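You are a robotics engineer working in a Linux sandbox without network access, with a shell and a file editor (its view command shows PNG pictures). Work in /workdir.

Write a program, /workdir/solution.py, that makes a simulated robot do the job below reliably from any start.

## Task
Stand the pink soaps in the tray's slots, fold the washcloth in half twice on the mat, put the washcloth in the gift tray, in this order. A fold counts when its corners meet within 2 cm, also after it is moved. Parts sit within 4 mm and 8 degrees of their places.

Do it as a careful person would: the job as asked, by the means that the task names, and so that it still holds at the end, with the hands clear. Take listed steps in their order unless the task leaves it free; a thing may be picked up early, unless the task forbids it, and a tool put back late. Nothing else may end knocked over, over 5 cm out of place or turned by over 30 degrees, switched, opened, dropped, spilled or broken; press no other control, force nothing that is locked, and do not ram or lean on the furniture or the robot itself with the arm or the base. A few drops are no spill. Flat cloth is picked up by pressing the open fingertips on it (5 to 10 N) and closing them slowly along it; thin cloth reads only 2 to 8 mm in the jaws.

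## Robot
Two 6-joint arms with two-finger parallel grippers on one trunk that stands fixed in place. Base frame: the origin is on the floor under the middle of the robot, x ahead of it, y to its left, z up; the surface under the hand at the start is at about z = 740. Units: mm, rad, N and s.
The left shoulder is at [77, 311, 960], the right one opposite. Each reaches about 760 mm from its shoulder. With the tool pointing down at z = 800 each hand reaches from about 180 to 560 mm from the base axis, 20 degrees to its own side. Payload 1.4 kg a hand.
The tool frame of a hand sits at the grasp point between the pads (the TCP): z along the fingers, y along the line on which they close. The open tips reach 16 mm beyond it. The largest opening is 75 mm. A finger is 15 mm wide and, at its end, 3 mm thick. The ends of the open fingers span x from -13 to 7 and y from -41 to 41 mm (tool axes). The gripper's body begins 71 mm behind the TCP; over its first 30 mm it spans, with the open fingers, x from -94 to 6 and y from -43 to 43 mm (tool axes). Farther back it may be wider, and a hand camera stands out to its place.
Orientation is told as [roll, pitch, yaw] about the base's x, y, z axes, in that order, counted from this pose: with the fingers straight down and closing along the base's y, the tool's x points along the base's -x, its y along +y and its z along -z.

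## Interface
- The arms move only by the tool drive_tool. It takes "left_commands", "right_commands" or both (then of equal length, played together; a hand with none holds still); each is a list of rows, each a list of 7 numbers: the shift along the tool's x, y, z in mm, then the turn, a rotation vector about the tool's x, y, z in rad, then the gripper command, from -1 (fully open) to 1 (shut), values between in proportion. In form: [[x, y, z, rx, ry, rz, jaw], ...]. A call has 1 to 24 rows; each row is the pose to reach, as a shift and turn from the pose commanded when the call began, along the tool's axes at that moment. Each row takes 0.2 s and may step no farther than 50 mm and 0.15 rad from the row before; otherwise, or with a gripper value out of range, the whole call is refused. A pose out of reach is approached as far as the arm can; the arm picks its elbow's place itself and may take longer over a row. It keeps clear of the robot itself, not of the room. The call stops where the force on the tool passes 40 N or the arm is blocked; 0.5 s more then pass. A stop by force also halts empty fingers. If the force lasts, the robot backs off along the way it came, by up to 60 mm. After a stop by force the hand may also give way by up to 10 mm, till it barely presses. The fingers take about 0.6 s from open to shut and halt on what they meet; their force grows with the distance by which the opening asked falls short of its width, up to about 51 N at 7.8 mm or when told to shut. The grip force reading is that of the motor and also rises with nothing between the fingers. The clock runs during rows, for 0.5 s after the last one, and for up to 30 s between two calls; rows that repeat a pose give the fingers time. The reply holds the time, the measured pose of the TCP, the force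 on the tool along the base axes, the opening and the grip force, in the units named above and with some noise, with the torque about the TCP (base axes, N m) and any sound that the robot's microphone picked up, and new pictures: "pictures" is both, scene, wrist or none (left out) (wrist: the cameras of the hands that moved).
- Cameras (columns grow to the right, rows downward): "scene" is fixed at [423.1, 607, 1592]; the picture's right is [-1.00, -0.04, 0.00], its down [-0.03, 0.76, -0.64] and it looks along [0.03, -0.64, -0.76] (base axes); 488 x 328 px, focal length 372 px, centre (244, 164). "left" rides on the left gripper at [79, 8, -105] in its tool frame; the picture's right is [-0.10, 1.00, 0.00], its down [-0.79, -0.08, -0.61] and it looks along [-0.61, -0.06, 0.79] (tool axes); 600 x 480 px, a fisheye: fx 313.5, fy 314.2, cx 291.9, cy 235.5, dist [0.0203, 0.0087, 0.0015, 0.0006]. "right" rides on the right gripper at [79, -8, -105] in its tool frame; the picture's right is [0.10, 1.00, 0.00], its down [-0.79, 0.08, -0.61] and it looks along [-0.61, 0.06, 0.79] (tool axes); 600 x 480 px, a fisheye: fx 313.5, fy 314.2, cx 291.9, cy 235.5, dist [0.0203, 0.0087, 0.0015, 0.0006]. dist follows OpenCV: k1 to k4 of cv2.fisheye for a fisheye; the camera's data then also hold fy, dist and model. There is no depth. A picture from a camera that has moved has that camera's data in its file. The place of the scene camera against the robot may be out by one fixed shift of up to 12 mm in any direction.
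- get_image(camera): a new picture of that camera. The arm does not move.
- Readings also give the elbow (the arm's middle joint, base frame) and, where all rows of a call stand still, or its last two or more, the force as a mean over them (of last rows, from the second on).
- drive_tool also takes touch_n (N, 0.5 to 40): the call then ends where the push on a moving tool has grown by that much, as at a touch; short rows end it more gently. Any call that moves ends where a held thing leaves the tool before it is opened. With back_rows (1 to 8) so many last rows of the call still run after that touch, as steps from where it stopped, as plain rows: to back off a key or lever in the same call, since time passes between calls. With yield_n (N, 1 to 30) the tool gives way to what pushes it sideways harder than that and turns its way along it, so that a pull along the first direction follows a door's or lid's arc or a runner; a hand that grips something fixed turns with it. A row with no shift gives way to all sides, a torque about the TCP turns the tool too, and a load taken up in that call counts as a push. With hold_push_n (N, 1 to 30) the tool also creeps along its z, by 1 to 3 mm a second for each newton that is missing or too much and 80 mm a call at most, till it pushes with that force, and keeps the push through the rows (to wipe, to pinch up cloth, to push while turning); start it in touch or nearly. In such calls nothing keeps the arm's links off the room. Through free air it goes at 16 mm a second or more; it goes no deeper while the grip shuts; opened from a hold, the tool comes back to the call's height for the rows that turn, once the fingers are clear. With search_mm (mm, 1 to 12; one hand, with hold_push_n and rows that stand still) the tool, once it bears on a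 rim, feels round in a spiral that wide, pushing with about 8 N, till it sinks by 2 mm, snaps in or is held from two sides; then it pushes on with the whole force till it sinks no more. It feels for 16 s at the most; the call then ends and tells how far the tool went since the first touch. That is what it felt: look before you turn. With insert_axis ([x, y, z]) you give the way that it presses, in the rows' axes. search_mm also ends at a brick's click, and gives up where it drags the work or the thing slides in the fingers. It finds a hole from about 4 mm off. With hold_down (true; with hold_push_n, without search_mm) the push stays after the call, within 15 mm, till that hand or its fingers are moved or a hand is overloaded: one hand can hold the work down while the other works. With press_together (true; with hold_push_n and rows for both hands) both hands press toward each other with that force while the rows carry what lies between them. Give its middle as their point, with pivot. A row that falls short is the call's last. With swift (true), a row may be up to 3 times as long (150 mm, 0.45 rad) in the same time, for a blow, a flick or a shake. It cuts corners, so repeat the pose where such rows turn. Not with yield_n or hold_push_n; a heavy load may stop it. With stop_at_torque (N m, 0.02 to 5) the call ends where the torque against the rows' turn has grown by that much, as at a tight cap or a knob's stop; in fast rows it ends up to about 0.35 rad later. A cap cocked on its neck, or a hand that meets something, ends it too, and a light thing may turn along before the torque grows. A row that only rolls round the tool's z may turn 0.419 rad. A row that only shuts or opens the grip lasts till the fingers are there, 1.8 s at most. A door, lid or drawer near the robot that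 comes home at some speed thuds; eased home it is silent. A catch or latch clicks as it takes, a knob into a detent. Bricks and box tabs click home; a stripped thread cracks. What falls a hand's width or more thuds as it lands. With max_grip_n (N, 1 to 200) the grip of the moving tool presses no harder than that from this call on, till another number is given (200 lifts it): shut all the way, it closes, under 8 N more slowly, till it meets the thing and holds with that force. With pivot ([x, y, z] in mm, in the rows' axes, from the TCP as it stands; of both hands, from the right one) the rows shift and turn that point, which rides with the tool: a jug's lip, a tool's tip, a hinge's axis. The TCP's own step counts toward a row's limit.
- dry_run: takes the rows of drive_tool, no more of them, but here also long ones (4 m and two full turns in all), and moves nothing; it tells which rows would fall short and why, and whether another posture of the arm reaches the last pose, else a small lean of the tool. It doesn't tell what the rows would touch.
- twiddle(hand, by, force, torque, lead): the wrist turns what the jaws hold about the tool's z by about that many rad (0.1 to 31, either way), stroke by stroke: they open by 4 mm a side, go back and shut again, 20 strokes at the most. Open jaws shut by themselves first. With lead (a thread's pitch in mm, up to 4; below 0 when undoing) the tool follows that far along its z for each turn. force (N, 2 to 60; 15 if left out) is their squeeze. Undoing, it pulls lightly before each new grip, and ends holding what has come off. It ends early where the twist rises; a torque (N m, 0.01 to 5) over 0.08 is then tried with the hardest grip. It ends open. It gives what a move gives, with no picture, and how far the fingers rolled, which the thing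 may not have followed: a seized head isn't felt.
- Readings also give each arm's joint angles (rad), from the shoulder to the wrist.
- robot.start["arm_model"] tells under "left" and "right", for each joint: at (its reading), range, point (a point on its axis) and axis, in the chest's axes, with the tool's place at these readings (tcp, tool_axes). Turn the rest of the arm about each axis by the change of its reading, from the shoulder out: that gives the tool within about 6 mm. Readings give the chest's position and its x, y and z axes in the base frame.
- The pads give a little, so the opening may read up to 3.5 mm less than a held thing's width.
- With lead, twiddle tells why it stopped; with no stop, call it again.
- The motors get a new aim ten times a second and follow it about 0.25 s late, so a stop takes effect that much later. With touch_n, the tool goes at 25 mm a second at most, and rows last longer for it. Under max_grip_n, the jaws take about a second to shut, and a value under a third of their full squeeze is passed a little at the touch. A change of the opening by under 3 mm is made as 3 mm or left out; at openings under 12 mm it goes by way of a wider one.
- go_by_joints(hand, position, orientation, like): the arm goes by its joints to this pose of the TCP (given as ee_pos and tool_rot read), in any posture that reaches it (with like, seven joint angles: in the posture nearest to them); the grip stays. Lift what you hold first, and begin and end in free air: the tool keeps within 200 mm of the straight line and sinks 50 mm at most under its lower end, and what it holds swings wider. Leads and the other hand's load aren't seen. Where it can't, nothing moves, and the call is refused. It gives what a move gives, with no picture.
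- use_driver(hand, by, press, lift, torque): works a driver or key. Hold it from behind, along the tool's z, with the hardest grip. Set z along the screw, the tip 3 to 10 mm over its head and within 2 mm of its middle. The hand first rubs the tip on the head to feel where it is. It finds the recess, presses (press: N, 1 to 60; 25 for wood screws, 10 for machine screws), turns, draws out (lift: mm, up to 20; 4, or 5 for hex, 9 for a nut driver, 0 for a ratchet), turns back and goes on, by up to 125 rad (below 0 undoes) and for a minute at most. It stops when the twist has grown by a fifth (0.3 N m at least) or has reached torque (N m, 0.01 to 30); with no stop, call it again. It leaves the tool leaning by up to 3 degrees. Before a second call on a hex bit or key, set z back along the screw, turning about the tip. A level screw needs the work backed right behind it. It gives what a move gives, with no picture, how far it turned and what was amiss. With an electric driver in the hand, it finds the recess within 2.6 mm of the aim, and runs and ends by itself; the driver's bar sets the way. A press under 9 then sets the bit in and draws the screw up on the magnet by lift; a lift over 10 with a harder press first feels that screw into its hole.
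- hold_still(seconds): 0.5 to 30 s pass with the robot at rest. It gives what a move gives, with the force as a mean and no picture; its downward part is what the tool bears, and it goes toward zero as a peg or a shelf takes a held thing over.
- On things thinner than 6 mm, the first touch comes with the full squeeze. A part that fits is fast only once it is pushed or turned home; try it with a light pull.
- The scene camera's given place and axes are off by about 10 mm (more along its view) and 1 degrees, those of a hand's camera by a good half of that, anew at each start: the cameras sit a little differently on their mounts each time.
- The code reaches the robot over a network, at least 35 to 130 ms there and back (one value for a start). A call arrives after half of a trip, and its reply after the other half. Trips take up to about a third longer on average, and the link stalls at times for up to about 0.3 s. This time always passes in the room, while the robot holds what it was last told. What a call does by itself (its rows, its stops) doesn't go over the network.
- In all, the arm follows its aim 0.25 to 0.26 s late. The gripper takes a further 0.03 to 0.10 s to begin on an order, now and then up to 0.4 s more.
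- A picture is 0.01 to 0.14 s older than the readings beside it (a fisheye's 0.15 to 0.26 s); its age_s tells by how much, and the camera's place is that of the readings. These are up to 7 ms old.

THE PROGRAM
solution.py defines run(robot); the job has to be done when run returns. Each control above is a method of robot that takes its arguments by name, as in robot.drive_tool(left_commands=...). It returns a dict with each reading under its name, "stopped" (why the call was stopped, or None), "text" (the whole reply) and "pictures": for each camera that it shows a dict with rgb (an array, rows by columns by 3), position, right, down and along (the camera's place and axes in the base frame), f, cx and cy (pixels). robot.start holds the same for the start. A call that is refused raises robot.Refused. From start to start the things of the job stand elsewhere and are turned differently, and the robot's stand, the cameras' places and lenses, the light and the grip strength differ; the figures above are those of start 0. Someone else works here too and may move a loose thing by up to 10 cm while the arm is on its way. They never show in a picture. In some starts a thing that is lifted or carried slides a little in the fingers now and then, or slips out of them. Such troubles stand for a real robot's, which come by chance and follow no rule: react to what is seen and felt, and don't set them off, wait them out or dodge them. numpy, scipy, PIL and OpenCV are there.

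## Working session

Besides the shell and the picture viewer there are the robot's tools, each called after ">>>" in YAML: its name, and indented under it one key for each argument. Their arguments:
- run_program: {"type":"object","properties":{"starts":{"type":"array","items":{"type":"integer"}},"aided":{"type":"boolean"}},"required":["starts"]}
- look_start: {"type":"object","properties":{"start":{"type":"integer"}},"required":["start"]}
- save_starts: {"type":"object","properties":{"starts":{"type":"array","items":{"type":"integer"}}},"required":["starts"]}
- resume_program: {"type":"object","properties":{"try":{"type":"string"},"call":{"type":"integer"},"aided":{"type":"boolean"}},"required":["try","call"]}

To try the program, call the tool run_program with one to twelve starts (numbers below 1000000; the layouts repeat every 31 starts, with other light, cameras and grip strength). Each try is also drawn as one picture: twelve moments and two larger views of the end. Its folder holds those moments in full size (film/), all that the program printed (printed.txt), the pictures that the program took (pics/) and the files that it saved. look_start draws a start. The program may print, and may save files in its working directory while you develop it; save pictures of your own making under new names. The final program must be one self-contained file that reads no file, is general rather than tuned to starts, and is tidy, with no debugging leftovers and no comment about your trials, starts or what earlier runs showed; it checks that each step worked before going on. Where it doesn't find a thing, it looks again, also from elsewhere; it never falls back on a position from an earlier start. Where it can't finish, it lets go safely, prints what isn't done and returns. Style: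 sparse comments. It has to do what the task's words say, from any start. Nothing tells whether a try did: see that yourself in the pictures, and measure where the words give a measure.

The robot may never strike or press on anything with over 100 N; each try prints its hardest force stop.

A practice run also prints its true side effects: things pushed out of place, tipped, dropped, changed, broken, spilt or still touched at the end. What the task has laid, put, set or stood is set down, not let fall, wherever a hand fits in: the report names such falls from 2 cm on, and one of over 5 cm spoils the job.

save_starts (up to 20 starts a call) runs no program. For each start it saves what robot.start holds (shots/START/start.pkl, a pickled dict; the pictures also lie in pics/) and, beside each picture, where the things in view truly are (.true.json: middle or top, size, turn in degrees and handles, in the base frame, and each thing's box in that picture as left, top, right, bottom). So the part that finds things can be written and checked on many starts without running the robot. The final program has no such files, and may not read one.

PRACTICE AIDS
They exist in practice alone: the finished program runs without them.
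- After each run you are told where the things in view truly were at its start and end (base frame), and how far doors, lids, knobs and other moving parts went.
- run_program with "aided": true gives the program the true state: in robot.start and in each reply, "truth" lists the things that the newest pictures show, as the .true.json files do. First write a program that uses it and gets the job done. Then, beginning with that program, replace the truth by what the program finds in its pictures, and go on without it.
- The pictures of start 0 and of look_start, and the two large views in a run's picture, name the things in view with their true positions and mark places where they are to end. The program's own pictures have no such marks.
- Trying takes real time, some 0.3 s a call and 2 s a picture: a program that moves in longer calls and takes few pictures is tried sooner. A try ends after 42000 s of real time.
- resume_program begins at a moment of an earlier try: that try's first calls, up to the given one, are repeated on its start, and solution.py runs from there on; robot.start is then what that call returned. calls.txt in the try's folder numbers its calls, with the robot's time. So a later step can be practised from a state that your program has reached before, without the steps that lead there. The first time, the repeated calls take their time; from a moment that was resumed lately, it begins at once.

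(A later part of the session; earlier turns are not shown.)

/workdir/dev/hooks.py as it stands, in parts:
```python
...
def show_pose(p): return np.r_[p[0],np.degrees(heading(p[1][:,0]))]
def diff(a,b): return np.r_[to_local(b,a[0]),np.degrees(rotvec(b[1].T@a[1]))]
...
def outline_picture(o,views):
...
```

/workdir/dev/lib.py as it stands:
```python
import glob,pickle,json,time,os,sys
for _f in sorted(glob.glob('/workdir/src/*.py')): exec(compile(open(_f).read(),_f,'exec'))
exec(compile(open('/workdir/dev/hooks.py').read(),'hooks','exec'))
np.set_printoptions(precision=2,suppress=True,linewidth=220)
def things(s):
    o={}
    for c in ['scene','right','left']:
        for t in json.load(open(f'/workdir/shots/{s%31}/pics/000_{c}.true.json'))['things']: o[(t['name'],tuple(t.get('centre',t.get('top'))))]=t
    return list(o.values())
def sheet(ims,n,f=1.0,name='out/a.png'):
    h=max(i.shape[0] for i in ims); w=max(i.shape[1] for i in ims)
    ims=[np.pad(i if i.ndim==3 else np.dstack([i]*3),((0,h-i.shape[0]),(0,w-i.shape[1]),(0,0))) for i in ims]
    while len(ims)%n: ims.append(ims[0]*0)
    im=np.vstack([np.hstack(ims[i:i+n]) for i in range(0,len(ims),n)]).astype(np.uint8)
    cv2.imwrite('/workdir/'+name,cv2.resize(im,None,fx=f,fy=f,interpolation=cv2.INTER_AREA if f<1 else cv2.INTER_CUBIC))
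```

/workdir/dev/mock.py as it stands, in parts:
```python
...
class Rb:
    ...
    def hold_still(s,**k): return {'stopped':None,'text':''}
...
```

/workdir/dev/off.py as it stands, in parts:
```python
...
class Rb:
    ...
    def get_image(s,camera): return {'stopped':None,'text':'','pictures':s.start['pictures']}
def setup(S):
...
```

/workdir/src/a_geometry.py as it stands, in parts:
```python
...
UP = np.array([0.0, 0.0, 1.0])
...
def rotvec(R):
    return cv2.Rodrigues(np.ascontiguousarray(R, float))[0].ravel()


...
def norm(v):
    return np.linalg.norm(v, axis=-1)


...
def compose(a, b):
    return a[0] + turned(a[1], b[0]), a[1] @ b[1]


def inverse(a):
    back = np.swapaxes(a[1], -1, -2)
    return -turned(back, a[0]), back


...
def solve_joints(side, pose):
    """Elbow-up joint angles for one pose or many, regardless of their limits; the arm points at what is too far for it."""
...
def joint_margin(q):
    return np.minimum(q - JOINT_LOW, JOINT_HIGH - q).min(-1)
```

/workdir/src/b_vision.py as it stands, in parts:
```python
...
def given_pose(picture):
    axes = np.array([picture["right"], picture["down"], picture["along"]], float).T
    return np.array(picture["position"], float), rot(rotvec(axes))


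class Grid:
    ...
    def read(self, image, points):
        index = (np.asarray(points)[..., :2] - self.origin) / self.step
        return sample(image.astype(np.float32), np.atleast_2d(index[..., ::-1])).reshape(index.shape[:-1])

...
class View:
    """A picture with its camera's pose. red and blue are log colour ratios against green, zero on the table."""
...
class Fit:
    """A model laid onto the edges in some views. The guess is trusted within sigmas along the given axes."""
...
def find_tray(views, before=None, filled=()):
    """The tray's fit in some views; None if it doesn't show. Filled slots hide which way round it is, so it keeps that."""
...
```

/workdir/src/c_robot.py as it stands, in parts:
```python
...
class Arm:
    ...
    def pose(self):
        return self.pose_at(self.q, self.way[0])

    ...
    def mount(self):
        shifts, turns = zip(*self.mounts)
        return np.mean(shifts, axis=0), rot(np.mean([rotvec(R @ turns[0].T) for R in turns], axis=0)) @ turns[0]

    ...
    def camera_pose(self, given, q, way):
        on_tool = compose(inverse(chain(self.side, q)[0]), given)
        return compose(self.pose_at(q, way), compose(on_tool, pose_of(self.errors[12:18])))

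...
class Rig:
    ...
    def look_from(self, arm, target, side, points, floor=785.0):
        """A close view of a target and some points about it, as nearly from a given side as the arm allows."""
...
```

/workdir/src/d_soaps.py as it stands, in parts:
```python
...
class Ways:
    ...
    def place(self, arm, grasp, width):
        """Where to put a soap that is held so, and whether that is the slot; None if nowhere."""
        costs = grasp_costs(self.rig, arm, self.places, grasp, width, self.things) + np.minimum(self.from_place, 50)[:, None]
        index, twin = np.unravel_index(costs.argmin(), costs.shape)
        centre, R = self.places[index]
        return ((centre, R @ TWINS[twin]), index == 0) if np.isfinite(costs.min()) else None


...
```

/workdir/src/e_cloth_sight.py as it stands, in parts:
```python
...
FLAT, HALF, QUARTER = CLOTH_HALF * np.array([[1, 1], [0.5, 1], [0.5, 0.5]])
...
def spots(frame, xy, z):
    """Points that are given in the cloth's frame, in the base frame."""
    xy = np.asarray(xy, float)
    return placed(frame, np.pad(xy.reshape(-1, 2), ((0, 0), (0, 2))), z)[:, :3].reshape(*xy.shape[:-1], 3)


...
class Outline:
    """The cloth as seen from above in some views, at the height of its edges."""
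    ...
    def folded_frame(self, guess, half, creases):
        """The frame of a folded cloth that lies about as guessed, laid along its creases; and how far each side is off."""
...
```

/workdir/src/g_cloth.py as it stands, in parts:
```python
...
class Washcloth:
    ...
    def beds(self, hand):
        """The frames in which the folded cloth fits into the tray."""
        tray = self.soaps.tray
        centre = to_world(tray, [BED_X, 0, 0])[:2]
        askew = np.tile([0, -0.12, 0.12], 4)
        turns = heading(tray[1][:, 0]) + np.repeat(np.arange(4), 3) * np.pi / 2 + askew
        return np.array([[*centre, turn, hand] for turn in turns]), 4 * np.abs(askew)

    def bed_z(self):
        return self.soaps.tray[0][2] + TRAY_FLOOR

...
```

>>> resume_program:
  try: "086_start144"
  call: 269
  aided: true

```text
start 144: the program ran to its end; ended at 1187 s after 355 calls; force stops 0; side effects: none; picture: runs/089_start144/film.png
truly, at the start (base frame, mm): gift tray middle [516.0, -243.0, 756.0], turned -120.0 degrees; guest soap middle [408.0, 233.0, 767.0], turned -107.0 degrees; guest soap middle [639.0, 231.0, 767.0], turned 157.0 degrees; guest soap middle [473.0, 234.0, 767.0], turned -81.0 degrees; guest soap middle [552.0, 321.0, 767.0], turned 103.0 degrees; washcloth middle [441.0, 23.0, 760.0], its own corners [[454.0, 25.0, 745.0], [529.0, -59.0, 745.0], [321.0, 30.0, 745.0], [446.0, 162.0, 746.0]], 40% lying open; mat top [488.0, 10.0, 742.0], turned -90.0 degrees; gift tray top [533.0, -213.0, 747.0], turned -120.0 degrees; banded soap bar middle [448.0, 320.0, 755.0], turned -4.0 degrees; brown mailer right inner wall middle [447.0, 413.0, 741.0], turned to -0.0 degrees (shut 90.0, open 0.0); brown mailer right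 wall top middle [447.0, 443.0, 741.0], turned to -0.0 degrees (shut 90.0, open 0.0); brown mailer right front ear middle [370.0, 483.0, 741.0], turned to -0.0 degrees (shut 90.0, open 0.0)
truly, at the end (base frame, mm): gift tray middle [516.0, -243.0, 757.0], turned -120.0 degrees; guest soap middle [533.0, -362.0, 772.0], turned -119.0 degrees; guest soap middle [403.0, -287.0, 772.0], turned -120.0 degrees; guest soap middle [490.0, -336.0, 772.0], turned -119.0 degrees; guest soap middle [447.0, -312.0, 772.0], turned 61.0 degrees; washcloth middle [526.0, 117.0, 751.0], its own corners [[623.0, 13.0, 783.0], [625.0, 232.0, 743.0], [579.0, 234.0, 766.0], [376.0, 109.0, 775.0]], 54% lying open; mat top [488.0, 10.0, 742.0], turned -90.0 degrees; gift tray top [532.0, -213.0, 747.0], turned -120.0 degrees; banded soap bar middle [448.0, 320.0, 755.0], turned -4.0 degrees; brown mailer right back ear middle [525.0, 482.0, 741.0], turned to 0.0 degrees (shut 90.0, open 0.0); brown mailer right lid wing middle [604.0, 493.0, 741.0], turned to 0.0 degrees (shut 90.0, open 0.0); brown mailer right outer wall middle [447.0, 474.0, 741.0], turned to -0.0 degrees (shut 90.0, open 0.0); brown mailer right front ear middle [370.0, 483.0, 741.0], turned to -0.0 degrees (shut 90.0, open 0.0); brown mailer lid middle [604.0, 590.0, 741.0], turned to -0.0 degrees (shut 90.0, open 0.0); brown mailer back wall middle [526.0, 590.0, 741.0], turned to -0.0 degrees (shut 90.0, open 0.0); brown mailer tuck flap middle [677.0, 590.0, 741.0], turned to -0.0 degrees (shut 90.0, open 0.0)
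truly, parts that move: brown mailer right inner wall turns from 90 (shut) to 0 (open) degrees: -0 at the start, -0 to -0 on the way, -0 at the end; brown mailer right wall top turns from 90 (shut) to 0 (open) degrees: -0 at the start, -0 to -0 on the way, -0 at the end; brown mailer right front ear turns from 90 (shut) to 0 (open) degrees: -0 at the start, -0 to -0 on the way, -0 at the end; brown mailer right outer wall turns from 90 (shut) to 0 (open) degrees: -0 at the start, -0 to -0 on the way, -0 at the end; brown mailer front wall turns from 90 (shut) to 0 (open) degrees: 0 at the start, 0 to 0 on the way, 0 at the end; brown mailer right back ear turns from 90 (shut) to 0 (open) degrees: 0 at the start, 0 to 0 on the way, 0 at the end; brown mailer right lid wing turns from 90 (shut) to 0 (open) degrees: 0 at the start, 0 to 0 on the way, 0 at the end; brown mailer back wall turns from 90 (shut) to 0 (open) degrees: -0 at the start, -0 to -0 on the way, -0 at the end
```

```bash
cd /workdir; python3 dev/sum.py 089; grep -v 'settle\|pressed\|errors' runs/089_start144/log.txt | cut -c1-260 | sed -n '/FOLD 2/,$p' | head -60
```

```text
089_144 Sx2 F1@123 ! ~x7 F2 Q17 (19.2) UNFOLD@317 S TROUBLE time limit
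[294 1072s] FOLD 2 [377.26  53.24  -0.01  -1.  ] -3.20 C (-70,-136,1) (-68,139,1) (-69,131,12) (-68,-147,9) span 286
[300 1084s] shut (8.2, array([ 0.16, -1.68])) C (-70,-136,1) (-44,129,11) (-53,131,20) (-70,-140,11) span 271
[303 1088s] led (8.2, array([ 0.34, -0.11,  1.72])) C (-70,-137,1) (-48,-68,34) (-57,-67,44) (-70,-141,11) span 76
[306 1091s]   tray? 0 742
[313 1103s] look [371.54 134.72] 19609 True [0.38 0.78 0.89 0.97] C (-70,-68,1) (-72,-72,27) (-70,-85,11) (-70,-71,7) span 17
[313 1103s]   folded? [370.59 130.96  -0.04  -1.  ] [-0.05 -0.02 -2.55  9.47] [[-1.0, 2.0], [-1.0, 1.0], [-5.0, -1.0], [7.0, 10.0]]
[314 1103s] QUARTER [370.59 130.96  -0.04  -1.  ] C (-64,-57,1) (-66,-61,27) (-64,-74,11) (-64,-60,7) span 17
[317 1105s]   seen [-62.9 -60.9] [-64.4 -57.7] [-61.4 -76.6] [-63.6 -76.6] [-63.9 -76.6] true (-64,-57,1) (-64,-60,7) (-64,-74,11) (-66,-61,27)
[317 1105s]   spread 19.2 [0. 0.]
[317 1105s]   plan [508.46 124.93   0.78   1.     0.  ] cost 2.28 0.17 4 [('left', [[-3.0, 10.0], [-45.0, 30.0]])]
[317 1105s] UNFOLD
[324 1117s] shut (11.0, array([-3.86, -2.14])) C (-62,-52,0) (-68,-41,11) (-67,-51,9) (-61,-45,3) span 13
[328 1127s] led (10.3, array([-0.57, -1.14,  5.27])) C (114,-0,4) (254,-141,6) (264,-144,1) (264,-131,0) span 208
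[331 1130s]   tray? 0 0
[340 1146s] look [614.77 167.24] 21531 True [0.64 0.79 2.04 2.31] C (-18,17,4) (201,13,13) (206,5,1) (189,-6,1) span 225
[340 1146s]   flat? [617.85 170.24   0.76   1.  ] [-30.   -30.   -30.   -28.9  -18.36]
[340 1146s]   plan [468.31 105.24  -0.01   1.     1.  ] cost 3.80 1.85 4 [('left', [[10.0, 40.0], [105.0, -20.0]]), ('right', [[82.0, 40.0], [45.0, 30.0]])]
[340 1146s] SPREAD [array([650.68, 240.53]), array([525.24, 118.88])]
[348 1171s] shut (4.4, array([  7.24, -14.78])) (4.2, array([ 8.51, -2.26])) C (-25,-30,16) (183,-33,31) (193,-28,15) (186,-26,2) span 218
[353 1184s] led (3.8, array([ -3.  , -18.21,   9.01])) (4.0, array([-4.39, 27.32, 11.03])) C (-69,-119,31) (117,24,24) (106,19,14) (-111,78,31) span 235
[355 1187s] TROUBLE time limit
```

```bash
cd /workdir; cat dev/off.py; ls -t ck | head -4; cat dev/t80.py
```

```text
exec(open('/workdir/dev/lib.py').read())
class Rb:
    def __init__(s,S): s.start=pickle.load(open(f'/workdir/shots/{S}/start.pkl','rb'))
    def get_image(s,camera): return {'stopped':None,'text':'','pictures':s.start['pictures']}
def setup(S):
    rig=Rig(Rb(S)); T=things(S)
    mat=[t for t in T if t['name']=='mat'][0]; tray=[t for t in T if t['name']=='gift tray' and 'centre' in t][0]
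    c=np.array(mat['top'],float); yaw=heading(c)+wrap(np.radians(mat['yaw'])-heading(c),np.pi/2)
    rig.mat=(at_height(c,MAT_Z),rot_z(yaw))
    soaps=Soaps(rig); soaps.tray=(at_height(tray['centre'],TABLE_Z),rot_z(np.radians(tray['yaw']))); soaps.filled=[0,1,2,3]
    bar=[t for t in T if 'banded' in t['name']]
    soaps.bystanders=[Box((np.array(b['centre'],float),rot_z(np.radians(b['yaw']))),np.array(b['size'])/2) for b in bar[:1]+[dict(centre=[0,0,0],yaw=0,size=[1,1,1])]][0]; soaps.cloth=Box((np.zeros(3),np.eye(3)),[1,1,1])
    for a in rig.arms: a.q=a.goal=rig.rests[a]
    cloth=[t for t in T if t['name']=='washcloth'][0]
    return rig,Washcloth(rig,soaps),cloth,T
tray_482.2_645.3_1351.1.pkl
cal_469.5_674.2_1356.7.pkl
cal_651.8_580.6_1569.5.pkl
cal_781.8_404.4_1646.9.pkl
exec(open('/workdir/dev/off.py').read())
_n=[]
def note(*a): _n.append(a)
rnd=np.random.default_rng(0)
for S in map(int,sys.argv[1:]):
    t0=time.time(); rig,w,cloth,T=setup(S)
    flats,costs=w.flat_places()
    plan=w.plan_first_fold(flats[0])
    if not plan: print(S,'no fold 1'); continue
    half=moved(plan[1][:4],hand=plan[1][8]); res=[]
    for k in range(10):
        h=moved(half,*rnd.normal(size=3)*[5,4,0.02]*(k>0))
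        c=w.finishing_costs(h[None]).ravel()
        p=best_plan(rig,rig.arms,c,lambda arm:[second_fold(arm,h,0)],w.soaps.solids(),IF_NEED_BE_NARROWLY); a=_n[-1][5] if p else 'X'
        q=moved(moved(h,across=-CLOTH_HALF/2),*rnd.normal(size=3)*[4,4,0.05]*(k>0))
        beds,askew=w.beds(q[3]); c=stowing_cost(rig.right,q,beds,w.soaps.tray)+askew
        p=best_plan(rig,beds,c,lambda bed:[into_tray(rig.right,q,bed,w.soaps.tray)],w.soaps.solids(),IF_NEED_BE_NARROWLY)
        res.append('%s/%s(%.1f)'%(a,_n[-1][5] if p else 'X',p[0] if p else 0))
    print(S,'cost %.1f'%plan[0],' '.join(res),'%.0fs'%(time.time()-t0),flush=True)
```

```bash
cd /workdir; ls -lt ck | head -5; cat > dev/t96.py <<'EOF'
# offline: in-tray judgement from a final try's pictures; args: RUN_startN calkey traykey n,n,n ...
exec(open('/workdir/dev/off.py').read())
from PIL import Image
def load(d,n):
    f=glob.glob(d+'/pics/%03d_*.json'%n)[0]; j=json.load(open(f)); j['rgb']=np.array(Image.open(f[:-4]+'png').convert('RGB')); j['name']=f.split('_')[-1][:-5]; return j
d='/workdir/runs/'+sys.argv[1]; S=int(d.split('start')[1]); rig,w,cloth,T=setup(S%31)
cal=pickle.load(open(sys.argv[2],'rb'))
for a in rig.arms: a.__dict__.update(cal[a.name])
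rig.mat=cal['scene'][2]; w.soaps.tray=pickle.load(open(sys.argv[3],'rb'))[0]
def view(n):
    p=load(d,n); a=rig.right if p['name']=='right' else rig.left
    q=solve_joints(a.side,compose(given_pose(p),inverse(a.mount())))
    return View(p,a.camera_pose(given_pose(p),q,0),a.white,a.hidden)
rig.swing=lambda *a,**k: True
rig.view=lambda arm: None
print('tray',show_pose(w.soaps.tray))
for arg in sys.argv[4:]:
    V=[view(n) for n in map(int,arg.split(','))]; z=w.bed_z()
    for hand in (-1,1):
      for bed in w.beds(hand)[0][::3]:
        o=Outline(V,bed[:2],z+9); fr,off=o.folded_frame(bed,QUARTER,range(2))
        corner=-QUARTER; place=spots(fr,corner,z+18); near=np.array([[18, 18], [18, -15], [18, -45], [15, -75], [-45, -75]])
        try: rig.look_from(rig.right,place,UP,spots(fr,corner+np.sign(corner)*np.r_[near,near[:,::-1]],z+18)); ok=True
        except Surprise: ok=False
        print('   ',arg,hand,np.degrees(bed[2]).round(),'moved %.0f'%norm(fr[:2]-bed[:2]),o.whole,int(o.area),'corner',place.round(),'view',ok)
EOF
python3 dev/t96.py 086_start144 ck/$(ls -t ck | grep cal | head -1) ck/$(ls -t ck | grep tray | head -1) 448,451,453
```

```text
total 79780
-rw-r--r-- 1 agent agent  2069757 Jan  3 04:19 tray_482.2_645.3_1351.1.pkl
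-rw-r--r-- 1 agent agent   580503 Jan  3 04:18 cal_469.5_674.2_1356.7.pkl
-rw-r--r-- 1 agent agent   580503 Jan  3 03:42 cal_651.8_580.6_1569.5.pkl
-rw-r--r-- 1 agent agent   580503 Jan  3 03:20 cal_781.8_404.4_1646.9.pkl
tray [ 514.83 -247.99  741.31 -120.03]
  folded? [ 522.03 -230.25   -2.24   -1.  ] [ -0.23  -0.3  -30.   -30.  ] [[-30.0, 1.0], [-30.0, 1.0], [-30.0, -30.0], [-30.0, -30.0]]
    448,451,453 -1 -120.0 moved 15 True 7692 corner [ 619. -218.  764.] view True
  folded? [ 488.57 -203.65   -0.66   -1.  ] [ -2.13  -0.38 -30.   -30.  ] [[-30.0, 1.0], [-30.0, 1.0], [-30.0, -30.0], [-30.0, -30.0]]
    448,451,453 -1 -30.0 moved 46 True 7692 corner [ 476. -107.  764.] view True
  folded? [ 455.59 -249.27    0.95   -1.  ] [ -0.09  -0.31 -30.   -30.  ] [[-30.0, 1.0], [-30.0, 1.0], [-30.0, -30.0], [-30.0, -30.0]]
    448,451,453 -1 60.0 moved 82 True 7692 corner [ 359. -265.  764.] view True
  folded? [ 489.31 -274.06    2.51   -1.  ] [ -2.55  -0.08 -30.   -30.  ] [[-30.0, 1.0], [-30.0, 1.0], [-30.0, -30.0], [-30.0, -30.0]]
    448,451,453 -1 150.0 moved 70 True 7692 corner [ 504. -370.  764.] view True
  folded? [ 488.57 -203.65   -2.23    1.  ] [ -0.38  -2.13 -30.   -30.  ] [[-30.0, 1.0], [-30.0, 1.0], [-30.0, -30.0], [-30.0, -30.0]]
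    448,451,453 1 -120.0 moved 46 True 7692 corner [ 476. -107.  764.] view True
  folded? [ 455.59 -249.27   -0.62    1.  ] [ -0.31  -0.09 -30.   -30.  ] [[-30.0, 1.0], [-30.0, 1.0], [-30.0, -30.0], [-30.0, -30.0]]
    448,451,453 1 -30.0 moved 82 True 7692 corner [ 359. -265.  764.] view True
  folded? [ 489.31 -274.06    0.94    1.  ] [ -0.08  -2.55 -30.   -30.  ] [[-30.0, 1.0], [-30.0, 1.0], [-30.0, -30.0], [-30.0, -30.0]]
    448,451,453 1 60.0 moved 70 True 7692 corner [ 504. -370.  764.] view True
  folded? [ 522.03 -230.25    2.48    1.  ] [ -0.3   -0.23 -30.   -30.  ] [[-30.0, 1.0], [-30.0, 1.0], [-30.0, -30.0], [-30.0, -30.0]]
    448,451,453 1 150.0 moved 15 True 7692 corner [ 619. -218.  764.] view True
```

```bash
cd /workdir; cat >> dev/t96.py <<'EOF'
    ims=globals().get('ims',[])+[outline_picture(o,V)]
    for v,n in zip(V,arg.split(',')): print(n,norm(v.pose[0]-given_pose(load(d,int(n)))[0]),np.degrees(norm(rotvec(v.pose[1]@given_pose(load(d,int(n)))[1].T))))
sheet(ims,1)
EOF
python3 dev/t96.py 086_start144 ck/cal_469.5_674.2_1356.7.pkl ck/tray_482.2_645.3_1351.1.pkl 448,451,453 1257,1259,1261 1879,1881,1883 2397,2399,2401 | grep -v folded | awk 'NR%11==2 || NF==3'
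```

```text
    448,451,453 -1 -120.0 moved 15 True 7692 corner [ 619. -218.  764.] view True
448 16.181198902600887 6.013523385105436
451 9.178432569361318 4.896599541651628
453 17.25024612155213 6.151664067628348
    1257,1259,1261 -1 -120.0 moved 10 True 11554 corner [ 633. -189.  764.] view True
1257 17.20064901673289 4.764181684708958
1259 18.213288202229002 7.13755304721672
1261 19.517401466302612 6.0065045208779555
    1879,1881,1883 -1 -120.0 moved 15 True 12832 corner [ 621. -211.  764.] view True
1879 20.290577287899804 7.10940580618396
1881 15.506069961077333 5.82558581005118
1883 7.5099336532133405 4.309889416815009
    2397,2399,2401 -1 -120.0 moved 7 True 13126 corner [ 623. -213.  764.] view True
2397 15.201505957218426 5.3704957448982285
2399 18.64764499649606 6.732327023867759
2401 20.340459943183724 6.498976094858867
```

View /workdir/out/a.png

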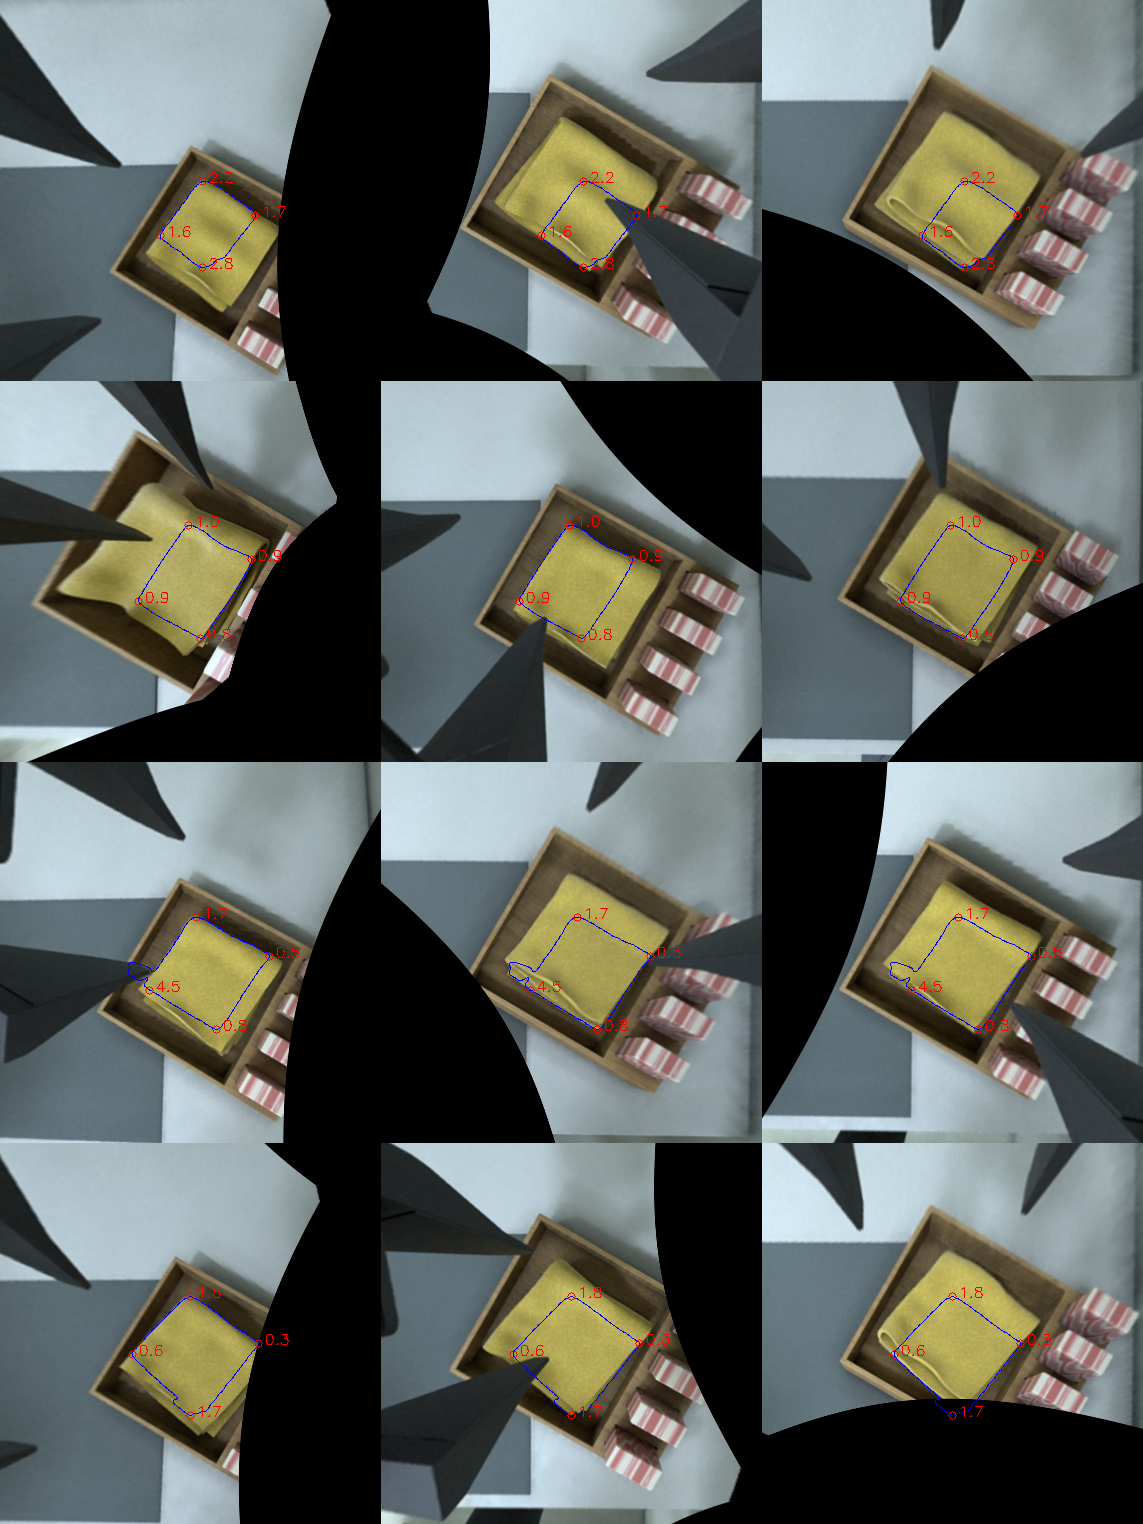

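```bash
cd /workdir; ls runs/089_start144/pics | grep json | sort -n | tail -24 | tr '\n' ' '; ls runs/089_start144 | tail -30 | tr '\n' ' '; grep errors runs/089_start144/log.txt | cut -c1-420; cat runs/086_start144/pics/448_right.json; sed -n 150,210p src/a_geometry.py
```

```text
608_scene.json 609_scene.json 615_scene.json 618_scene.json 621_scene.json 623_left.json 625_left.json 627_left.json 628_scene.json 629_scene.json 631_left.json 632_scene.json 634_left.json 639_scene.json 643_scene.json 646_scene.json 648_left.json 651_left.json 654_left.json 655_scene.json 657_left.json 658_right.json 663_scene.json 668_scene.json k002_tour_right.pkl k003_tray.pkl k004_stock.pkl k005_cloth.pkl k007_cloth.pkl k009_cloth.pkl k011_cloth.pkl k013_corner.pkl k014_corner.pkl k015_corner.pkl k016_corner.pkl k017_corner.pkl k018_corner.pkl k019_corner.pkl k020_corner.pkl k021_corner.pkl k022_corner.pkl k023_corner.pkl k024_corner.pkl k025_corner.pkl k026_corner.pkl k027_corner.pkl k028_corner.pkl k029_cloth.pkl k031_corner.pkl k032_cloth.pkl log.txt pics printed.txt solution.py [24 579s] left errors [-2.63  1.23  4.86] [ 0.22 -0.37  0.15 -0.11  0.46  0.52 -3.59 -2.95  3.12] [ 3.89 -3.9  10.23] [-0.31  0.83  0.15 -0.07] misfits [1.66 3.19 1.6  1.73 3.69 4.38 5.62 3.5  4.27] mat [495.98   0.42 742.  ] -0.59
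[44 618s] right errors [10.57 -3.63 -2.28] [-0.7  -0.25 -0.45 -0.31  0.25 -0.02  3.38 -2.38 -4.7 ] [-1.58  1.52 -2.1 ] [-0.16  0.52  0.36 -0.11] misfits [1.67 3.21 1.61 1.7  3.7  4.37 5.61 3.52 4.25 3.43 1.32 6.95 1.72 2.05 4.28 3.53 2.24 2.15] mat [487.56   5.09 742.  ] -0.43
{"position": [447.7, -302.6, 1056.8], "right": [-0.9918, 0.1051, -0.0719], "down": [0.0369, 0.7773, 0.628], "along": [0.1219, 0.6202, -0.7749], "f": 313.5, "cx": 291.9, "cy": 235.5, "fy": 314.2, "dist": [0.0203, 0.0087, 0.0015, 0.0006], "model": "fisheye", "age_s": 0.226}
def twist(axis, through, about):
    return np.r_[np.cross(axis, about - through), axis]


def frame_twists(pose, about):
    """How a point and its axes move with shifts and turns along the axes of pose."""
    return [np.r_[a, 0, 0, 0] for a in pose[1].T] + [twist(a, pose[0], about) for a in pose[1].T]


# ---------------------------------------------------------------- arm kinematics

SIDE = {"left": 1, "right": -1}
JOINT_LOW = np.array([-2.583, -1.535, 0.40, -1.535, 0.035, -2.059])
JOINT_HIGH = np.array([3.019, 2.059, 3.054, 1.535, 3.106, 2.059])
UPPER_ARM, FOREARM, WRIST_LINK = 264.0, np.array([245.0, 0.0, 60.0]), 74.0
WRIST_TO_TCP = np.array([44.0, 0.0, 166.3])
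FLANGE = np.array([[0.0, 0.0, 1.0], [0.0, 1.0, 0.0], [-1.0, 0.0, 0.0]])


def arm_base(side):
    return np.array([60.0, 300.0 * side, 960.0])


def chain(side, q):
    """The tool's pose, a point on each joint's axis, and the axes; for one set of joint angles or many."""
    q = np.moveaxis(q, -1, 0)
    R = rot_z(-side * q[0])
    axes = [-side * R[..., 2]] + [R[..., 1]] * 3
    points = [arm_base(side) + reach * R[..., 0] for reach in (0, 20)]
    for angle, link in zip((q[1], q[2] - np.pi / 2, q[3]), (UPPER_ARM * UP, FOREARM, [WRIST_LINK, 0, 0])):
        R = R @ rot_y(angle)
        points.append(points[-1] + R @ link)
    axes.append(side * R[..., 2])
    R = R @ rot_z(side * (q[4] - np.pi / 2))
    axes.append(-side * R[..., 0])
    R = R @ rot_x(-side * q[5]) @ FLANGE
    return (points[-1] + R @ WRIST_TO_TCP, R), np.stack(points + points[-1:], -2), np.stack(axes, -2)


def solve_joints(side, pose):
    """Elbow-up joint angles for one pose or many, regardless of their limits; the arm points at what is too far for it."""
    wrist = pose[0] - pose[1] @ WRIST_TO_TCP - arm_base(side)
    azimuth = heading(wrist)
    M = rot_z(-azimuth) @ pose[1] @ FLANGE.T
    pitch = np.arctan2(-M[..., 2, 0], M[..., 0, 0])
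    r = norm(wrist[..., :2]) - 20 - WRIST_LINK * np.cos(pitch)
    z = wrist[..., 2] + WRIST_LINK * np.sin(pitch)
    fore = norm(FOREARM)
    cosine = (r * r + z * z - UPPER_ARM ** 2 - fore ** 2) / (2 * UPPER_ARM * fore)
    bend = np.arccos(np.clip(cosine, -1, 0.996))
    q2 = np.arctan2(r, z) - np.arctan2(fore * np.sin(bend), UPPER_ARM + fore * np.cos(bend))
    q3 = bend + np.arctan2(FOREARM[2], FOREARM[0])
    return np.stack([-side * azimuth, q2, q3, pitch - q2 - q3 + np.pi / 2,
                     np.pi / 2 + side * np.arcsin(np.clip(M[..., 1, 0], -1, 1)),
                     -side * np.arctan2(-M[..., 1, 2], M[..., 1, 1])], -1)


def joint_margin(q):
    return np.minimum(q - JOINT_LOW, JOINT_HIGH - q).min(-1)
```

```bash
cd /workdir; python3 - <<'EOF'
exec(open('/workdir/dev/off.py').read())
rig,w,cloth,T=setup(20)
cal=pickle.load(open('ck/cal_469.5_674.2_1356.7.pkl','rb'))
for a in rig.arms: a.__dict__.update(cal[a.name])
for k in ('k003_tray','k029_cloth'):
  for p,pose,_,_ in pickle.load(open('runs/089_start144/%s.pkl'%k,'rb'))[0]:
    if p.get('dist') is None: continue
    for a in rig.arms:
        q=solve_joints(a.side,compose(given_pose(p),inverse(a.mount())))
        print(k,a.name,p['position'],diff(a.camera_pose(given_pose(p),q,0),pose))
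for n in (623,625,627): print(json.load(open(glob.glob('runs/089_start144/pics/%d_*.json'%n)[0]))['position'])
print(open('runs/089_start144/calls.txt').read().count('get_image'), len(glob.glob('runs/089_start144/pics/*.json')))
print(open('runs/086_start144/calls.txt').read().count('get_image'), len(glob.glob('runs/086_start144/pics/*.json')))
EOF
```

```text
k003_tray left [ 392.6 -335.7 1031.8] [15.32 11.54  2.43  1.6  -4.73 -2.43]
k003_tray right [ 392.6 -335.7 1031.8] [ 0.2   0.5   0.26 -0.02  0.06 -0.08]
k003_tray left [ 442.5 -124.8 1091.1] [ 15.47 -12.67   2.86  -5.69   0.59   0.08]
k003_tray right [ 442.5 -124.8 1091.1] [-0.19  0.52  0.39 -0.03 -0.07  0.08]
k003_tray left [ 340.4 -190.3 1098.5] [17.93  2.17  4.96 -1.68 -4.3  -2.45]
k003_tray right [ 340.4 -190.3 1098.5] [ 0.54  0.16  0.04 -0.02  0.08 -0.07]
k029_cloth left [ 205.7    2.7 1020.1] [-0.13 -0.27 -0.35 -0.01 -0.06  0.04]
k029_cloth right [ 205.7    2.7 1020.1] [-17.33  10.02  -2.26   3.19   1.18   1.3 ]
k029_cloth left [ 430.4   93.8 1065.4] [-0.25  0.37  0.18  0.01  0.03 -0.07]
k029_cloth right [ 430.4   93.8 1065.4] [-20.5   -9.74   0.14  -1.12   5.24   3.47]
k029_cloth left [ 261.2  177.  1055.6] [-0.3   0.06 -0.05 -0.02 -0.05  0.05]
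k029_cloth right [ 261.2  177.  1055.6] [-8.31 17.76  0.62  4.38 -1.43 -0.45]
[205.7, 2.7, 1020.1]
[430.4, 93.8, 1065.4]
[261.2, 177.0, 1055.6]
216 130
653 656
```

```bash
cd /workdir; python3 - <<'EOF'
exec(open('/workdir/dev/off.py').read())
from PIL import Image
def load(d,n):
    f=glob.glob(d+'/pics/%03d_*.json'%n)[0]; j=json.load(open(f)); j['rgb']=np.array(Image.open(f[:-4]+'png').convert('RGB')); j['name']=f.split('_')[-1][:-5]; return j
rig,w,cloth,T=setup(20)
cal=pickle.load(open('ck/cal_469.5_674.2_1356.7.pkl','rb'))
for a in rig.arms: a.__dict__.update(cal[a.name])
tray=pickle.load(open('ck/tray_482.2_645.3_1351.1.pkl','rb'))[0]; a=rig.right
for n in (61,64,66,259,262,264,430,432,448,451,453,456,459,461,1257,1259,1261):
    try: p=load('runs/086_start144',n)
    except IndexError: continue
    if p['name']!='right': continue
    q=solve_joints(a.side,compose(given_pose(p),inverse(a.mount())))
    v=View(p,a.camera_pose(given_pose(p),q,0),a.white,a.hidden); f=find_tray([v],tray,[0,1,2,3] if n>200 else [])
    if f: f=Fit([v],functools.partial(tray_model,filled=[0,1,2,3]),f.pose,[40,40,40,.2,.2,.2],(20,14,12,8,6,4,3,3))
    print(n,p['position'],p['age_s'],np.degrees(q).round(),'%.2f'%joint_margin(q),f and (diff(f.pose,tray),f.support,f.in_sight))
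EOF
```

```text
61 [396.4, -333.0, 1033.3] 0.229 [ 10.  25.  85.  54. 104. -38.] 0.60 (array([-1.69,  0.89, -0.02, -0.09, -0.18,  0.32]), 161, 163)
64 [442.7, -124.5, 1090.0] 0.222 [ 8. 29. 66. 65. 89. 75.] 0.39 (array([ 1.43, -1.42, -0.92, -0.62, -0.61, -0.26]), 151, 157)
66 [341.4, -188.5, 1099.7] 0.235 [ 25.  28.  60.  77. 103.   1.] 0.20 (array([-0.28, -0.3 ,  0.61, -0.07, -0.02,  0.37]), 131, 141)
259 [455.1, -202.7, 1039.3] 0.249 [-3. 41. 65. 73. 77. 66.] 0.26 (array([-0.52, -2.21,  0.74, -0.3 ,  0.56,  0.32]), 126, 164)
262 [475.5, -374.7, 1067.6] 0.228 [  7.  22.  85.  51.  95. -79.] 0.65 (array([-0.18, -0.21,  0.76,  0.08,  0.47,  0.25]), 137, 169)
264 [566.1, -261.0, 1077.4] 0.255 [  19.   41.   63.   77.  118. -108.] 0.17 (array([ 0.71, -2.28,  0.46,  0.18, -0.13,  0.26]), 117, 147)
430 [431.0, -341.6, 1108.1] 0.238 [ 12.  25.  71.  66. 104. -55.] 0.39 (array([-0.89,  1.35,  0.72, -0.07,  0.45,  0.43]), 164, 167)
432 [463.7, -185.0, 1082.6] 0.23 [ 1. 50. 37. 81. 73. 52.] 0.11 (array([ 0.26,  0.71,  1.38, -0.44,  0.55,  0.03]), 136, 169)
448 [447.7, -302.6, 1056.8] 0.226 [ 17.  32.  69.  75.  90. -62.] 0.23 None
451 [575.4, -153.4, 1021.1] 0.238 [  3.  44.  63.  59.  87. 111.] 0.12 (array([ 0.18, -0.04, -0.03,  1.14,  0.37, -0.17]), 141, 165)
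453 [393.6, -103.5, 1027.0] 0.255 [ 18.  32.  68.  67. 106.  59.] 0.36 (array([ 0.1 , -0.96,  1.02,  0.08,  0.22,  0.22]), 139, 181)
456 [404.8, -106.5, 1041.6] 0.224 [12. 34. 72. 68. 84. 68.] 0.34 (array([ 0.89, -2.37, -0.3 , -0.08,  0.43, -0.15]), 116, 135)
459 [522.3, -325.3, 1142.9] 0.226 [  13.   29.   64.   82.  106. -105.] 0.11 (array([ 0.21, -0.74,  0.63,  0.31,  0.34,  0.24]), 133, 166)
461 [309.3, -391.8, 1041.3] 0.252 [ -4.   5. 103.  50.  90. -35.] 0.67 (array([ 2.57,  0.55,  0.21,  0.03, -0.04, -0.05]), 143, 172)
1257 [528.4, -354.4, 880.7] 0.232 [  1.  74.  24.  74.  68. -46.] 0.03 None
1259 [537.2, -185.6, 1060.3] 0.242 [ 30.  37.  73.  55. 111. -96.] 0.39 (array([ 24.5 , -16.68, -14.25,  -1.86,  -3.35,   0.18]), 152, 175)
1261 [384.9, -223.8, 1045.4] 0.235 [19. 36. 62. 72. 94. -9.] 0.28 (array([ 1.44,  0.87,  1.41,  0.05,  0.58, -0.48]), 108, 131)
```

```bash
cd /workdir; cat > dev/t97.py <<'EOF'
# calls round some pictures of a try; args: RUN_startN n,n
import sys,glob,os,json
d='/workdir/runs/'+sys.argv[1]
C=[l.split() for l in open(d+'/calls.txt') if l[0].isdigit()]
P=sorted([(int(os.path.basename(f).split('_')[0]),f) for f in glob.glob(d+'/pics/*.json') if not os.path.basename(f).startswith('000')])
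G=[i for i,c in enumerate(C) if c[3]=='get_image']; pic={i:p for i,p in zip(G,P)}
for n in map(int,sys.argv[2].split(',')):
    i=[i for i,p in pic.items() if p[0]==n][0]
    print(' | '.join('%s +%.1f %s'%(C[k][0],float(C[k][1])-float(C[k-1][1]),('%d%s%s'%(pic[k][0],pic[k][1].split('_')[-1][0],[round(x) for x in json.load(open(pic[k][1]))['position']] if 'scene' not in pic[k][1] else '') if k in pic else 'drive')) for k in range(i-6,i+9)))
EOF
python3 dev/t97.py 086_start144 446,699,988,1255,1541,1877,2395
```

```text
395 +1.0 drive | 396 +2.8 drive | 397 +0.9 drive | 398 +3.8 drive | 399 +3.7 drive | 400 +2.6 drive | 401 +0.1 446s | 402 +2.9 drive | 403 +0.1 448r[448, -303, 1057] | 404 +3.9 drive | 405 +3.6 drive | 406 +0.1 451r[575, -153, 1021] | 407 +3.2 drive | 408 +0.1 453r[394, -104, 1027] | 409 +3.3 454s
641 +1.0 drive | 642 +3.3 drive | 643 +0.9 drive | 644 +3.8 drive | 645 +3.6 drive | 646 +2.7 drive | 647 +0.1 699s | 648 +2.5 drive | 649 +0.1 701r[430, -297, 1030] | 650 +3.8 drive | 651 +0.1 703r[442, -124, 1015] | 652 +3.9 drive | 653 +3.7 drive | 654 +0.1 706r[576, -263, 1027] | 655 +3.0 707s
928 +1.0 drive | 929 +3.0 drive | 930 +0.8 drive | 931 +3.9 drive | 932 +3.6 drive | 933 +2.6 drive | 934 +0.1 988s | 935 +3.2 drive | 936 +0.1 990r[404, -320, 1046] | 937 +3.7 drive | 938 +0.1 992r[537, -193, 1064] | 939 +2.0 drive | 940 +0.1 994r[425, -222, 1030] | 941 +3.1 995s | 942 +2.0 drive
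1195 +1.1 drive | 1196 +2.9 drive | 1197 +0.8 drive | 1198 +3.9 drive | 1199 +3.6 drive | 1200 +2.6 drive | 1201 +0.1 1255s | 1202 +1.1 drive | 1203 +0.1 1257r[528, -354, 881] | 1204 +3.7 drive | 1205 +0.1 1259r[537, -186, 1060] | 1206 +4.1 drive | 1207 +0.1 1261r[385, -224, 1045] | 1208 +3.2 1262s | 1209 +2.4 drive
1481 +1.0 drive | 1482 +2.8 drive | 1483 +0.8 drive | 1484 +3.9 drive | 1485 +3.6 drive | 1486 +2.9 drive | 1487 +0.1 1541s | 1488 +2.5 drive | 1489 +0.1 1543r[461, -264, 1056] | 1490 +2.1 drive | 1491 +0.1 1545r[527, -380, 976] | 1492 +3.4 drive | 1493 +0.1 1547r[567, -154, 1036] | 1494 +2.8 1548s | 1495 +2.0 drive
1817 +1.0 drive | 1818 +2.9 drive | 1819 +0.8 drive | 1820 +3.8 drive | 1821 +3.7 drive | 1822 +2.6 drive | 1823 +0.1 1877s | 1824 +2.7 drive | 1825 +0.1 1879r[479, -232, 1037] | 1826 +5.1 drive | 1827 +0.1 1881r[430, -91, 1003] | 1828 +2.6 drive | 1829 +0.1 1883r[577, -219, 1088] | 1830 +3.1 1884s | 1831 +2.5 drive
2335 +1.0 drive | 2336 +2.6 drive | 2337 +0.8 drive | 2338 +4.0 drive | 2339 +3.7 drive | 2340 +2.5 drive | 2341 +0.2 2395s | 2342 +2.6 drive | 2343 +0.1 2397r[450, -322, 1036] | 2344 +2.1 drive | 2345 +0.1 2399r[559, -253, 998] | 2346 +4.3 drive | 2347 +0.0 2401r[402, -125, 999] | 2348 +2.8 drive | 2349 +0.1 2403r[396, -201, 958]
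```

```bash
cd /workdir; cat > exp/e45.py <<'EOF'
def run(robot):
    print(robot.start.get('text'))
    print({k:v for k,v in robot.start.items() if k not in ('pictures','arm_model','text','truth')})
    for k in range(3):
        r=robot.get_image(camera='right'); p=r['pictures']['right']; print(p['position'],p['along'],p['age_s']); print(r['text'])
        r=robot.hold_still(seconds=0.5); print(r['right_ee_pos'],r['right_tool_rot'],r['right_joint angles'])
    robot.get_image(camera='scene')
EOF
python3 dev/build.py exp/e45.py
```

```text
(no output)
```

>>> resume_program:
  try: "086_start144"
  call: 402

```text
start 144: the program ran to its end; ended at 809 s after 7 calls; force stops 0; side effects: none; picture: runs/090_start144/film.png
truly, at the start (base frame, mm): gift tray middle [516.0, -243.0, 756.0], turned -120.0 degrees; guest soap middle [408.0, 233.0, 767.0], turned -107.0 degrees; guest soap middle [639.0, 231.0, 767.0], turned 157.0 degrees; guest soap middle [473.0, 234.0, 767.0], turned -81.0 degrees; guest soap middle [552.0, 321.0, 767.0], turned 103.0 degrees; washcloth middle [441.0, 23.0, 760.0], its own corners [[454.0, 25.0, 745.0], [529.0, -59.0, 745.0], [321.0, 30.0, 745.0], [446.0, 162.0, 746.0]], 40% lying open; mat top [488.0, 10.0, 742.0], turned -90.0 degrees; gift tray top [533.0, -213.0, 747.0], turned -120.0 degrees; banded soap bar middle [448.0, 320.0, 755.0], turned -4.0 degrees; brown mailer right inner wall middle [447.0, 413.0, 741.0], turned to -0.0 degrees (shut 90.0, open 0.0); brown mailer right wall top middle [447.0, 443.0, 741.0], turned to -0.0 degrees (shut 90.0, open 0.0); brown mailer right front ear middle [370.0, 483.0, 741.0], turned to -0.0 degrees (shut 90.0, open 0.0)
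truly, at the end (base frame, mm): gift tray middle [516.0, -243.0, 757.0], turned -120.0 degrees; guest soap middle [533.0, -362.0, 772.0], turned -119.0 degrees; guest soap middle [403.0, -287.0, 772.0], turned -120.0 degrees; guest soap middle [490.0, -336.0, 772.0], turned -119.0 degrees; guest soap middle [447.0, -312.0, 772.0], turned 61.0 degrees; washcloth middle [528.0, -216.0, 760.0], its own corners [[440.0, -230.0, 757.0], [438.0, -233.0, 763.0], [445.0, -245.0, 771.0], [435.0, -228.0, 752.0]], 27% lying open; mat top [488.0, 10.0, 742.0], turned -90.0 degrees; gift tray top [532.0, -213.0, 747.0], turned -120.0 degrees; banded soap bar middle [448.0, 320.0, 755.0], turned -4.0 degrees; brown mailer right inner wall middle [447.0, 413.0, 741.0], turned to -0.0 degrees (shut 90.0, open 0.0)
truly, parts that move: brown mailer right inner wall turns from 90 (shut) to 0 (open) degrees: -0 at the start, -0 to -0 on the way, -0 at the end; brown mailer right wall top turns from 90 (shut) to 0 (open) degrees: -0 at the start, -0 to -0 on the way, -0 at the end; brown mailer right front ear turns from 90 (shut) to 0 (open) degrees: -0 at the start, -0 to -0 on the way, -0 at the end; brown mailer right lid wing turns from 90 (shut) to 0 (open) degrees: 0 at the start, 0 to 0 on the way, 0 at the end; brown mailer lid turns from 90 (shut) to 0 (open) degrees: -0 at the start, -0 to -0 on the way, -0 at the end; brown mailer right outer wall turns from 90 (shut) to 0 (open) degrees: -0 at the start, -0 to -0 on the way, -0 at the end; brown mailer front wall turns from 90 (shut) to 0 (open) degrees: 0 at the start, 0 to 0 on the way, 0 at the end; brown mailer right back ear turns from 90 (shut) to 0 (open) degrees: 0 at the start, 0 to 0 on the way, 0 at the end
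time_s: 805.4
left_ee_pos: [253.7, 393.3, 1011.6]
left_tool_rot: [0.0, -0.159, 0.456]
left_force: [0.4, 0.4, -0.8]
left_moment: [0.03, -0.02, -0.02]
left_width: 74.5
left_gripper_force: 0.1
left_joint angles: [-0.449, -0.187, 0.0, 1.854, 1.318, 1.573, 0.005]
left_elbow: [34.1, 286.9, 1219.1]
right_ee_pos: [462.4, -222.4, 953.4]
right_tool_rot: [-0.063, -0.031, 1.37]
right_force: [2.6, 0.0, 2.0]
right_moment: [0.08, 0.09, 0.01]
right_width: 75.0
right_gripper_force: 0.1
right_joint angles: [0.286, 0.557, 0.0, 1.211, 1.302, 1.573, -1.082]
right_elbow: [213.1, -255.0, 1184.0]
right joints allow a turn about the tool's z of: [3.316, -0.873]
chest position: [0.0, 0.0, 959.9]
chest axes: [[1.0, 0.0, 0.0], [0.0, 1.0, 0.0], [0.0, 0.0, 1.0]]
{'stopped': None, 'time_s': 805.4, 'left_ee_pos': [253.7, 393.3, 1011.6], 'left_tool_rot': [0.0, -0.159, 0.456], 'left_force': [0.4, 0.4, -0.8], 'left_moment': [0.03, -0.02, -0.02], 'left_width': 74.5, 'left_gripper_force': 0.1, 'left_joint angles': [-0.449, -0.187, 0.0, 1.854, 1.318, 1.573, 0.005], 'left_elbow': [34.1, 286.9, 1219.1], 'right_ee_pos': [462.4, -222.4, 953.4], 'right_tool_rot': [-0.063, -0.031, 1.37], 'right_force': [2.6, 0.0, 2.0], 'right_moment': [0.08, 0.09, 0.01], 'right_width': 75.0, 'right_gripper_force': 0.1, 'right_joint angles': [0.286, 0.557, 0.0, 1.211, 1.302, 1.573, -1.082], 'right_elbow': [213.1, -255.0, 1184.0], "right joints allow a turn about the tool's z of": [3.316, -0.873], 'chest position': [0.0, 0.0, 959.9], 'chest axes': [[1.0, 0.0, 0.0], [0.0, 1.0, 0.0], [0.0, 0.0, 1.0]]}
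[ 447.8 -302.5 1057.1] [ 0.12  0.62 -0.77] 0.239
taken
[462.9, -222.4, 953.6] [-0.066, -0.028, 1.37] [0.288, 0.557, 0.0, 1.211, 1.3, 1.578, -1.082]
[ 447.2 -303.  1056.1] [ 0.12  0.62 -0.78] 0.226
taken
[461.4, -222.6, 952.0] [-0.061, -0.025, 1.37] [0.288, 0.557, 0.0, 1.22, 1.3, 1.578, -1.082]
[ 446.5 -303.  1054.7] [ 0.11  0.62 -0.78] 0.226
taken
[461.4, -222.6, 952.0] [-0.061, -0.025, 1.37] [0.288, 0.557, 0.0, 1.22, 1.3, 1.578, -1.082]
```

```bash
cd /workdir; ls runs/090_start144/pics | sort -n | tail -12; python3 - <<'EOF'
exec(open('/workdir/dev/lib.py').read())
fs=sorted(glob.glob('runs/090_start144/pics/*right.png'),key=lambda f:int(os.path.basename(f).split('_')[0]))[-3:]
sheet([cv2.imread(f) for f in ['runs/086_start144/pics/448_right.png']+fs],4,0.75); print(fs)
EOF
```

```text
455_right.json
455_right.png
457_right.json
457_right.png
459_right.json
459_right.png
461_scene.json
461_scene.png
['runs/090_start144/pics/455_right.png', 'runs/090_start144/pics/457_right.png', 'runs/090_start144/pics/459_right.png']
```

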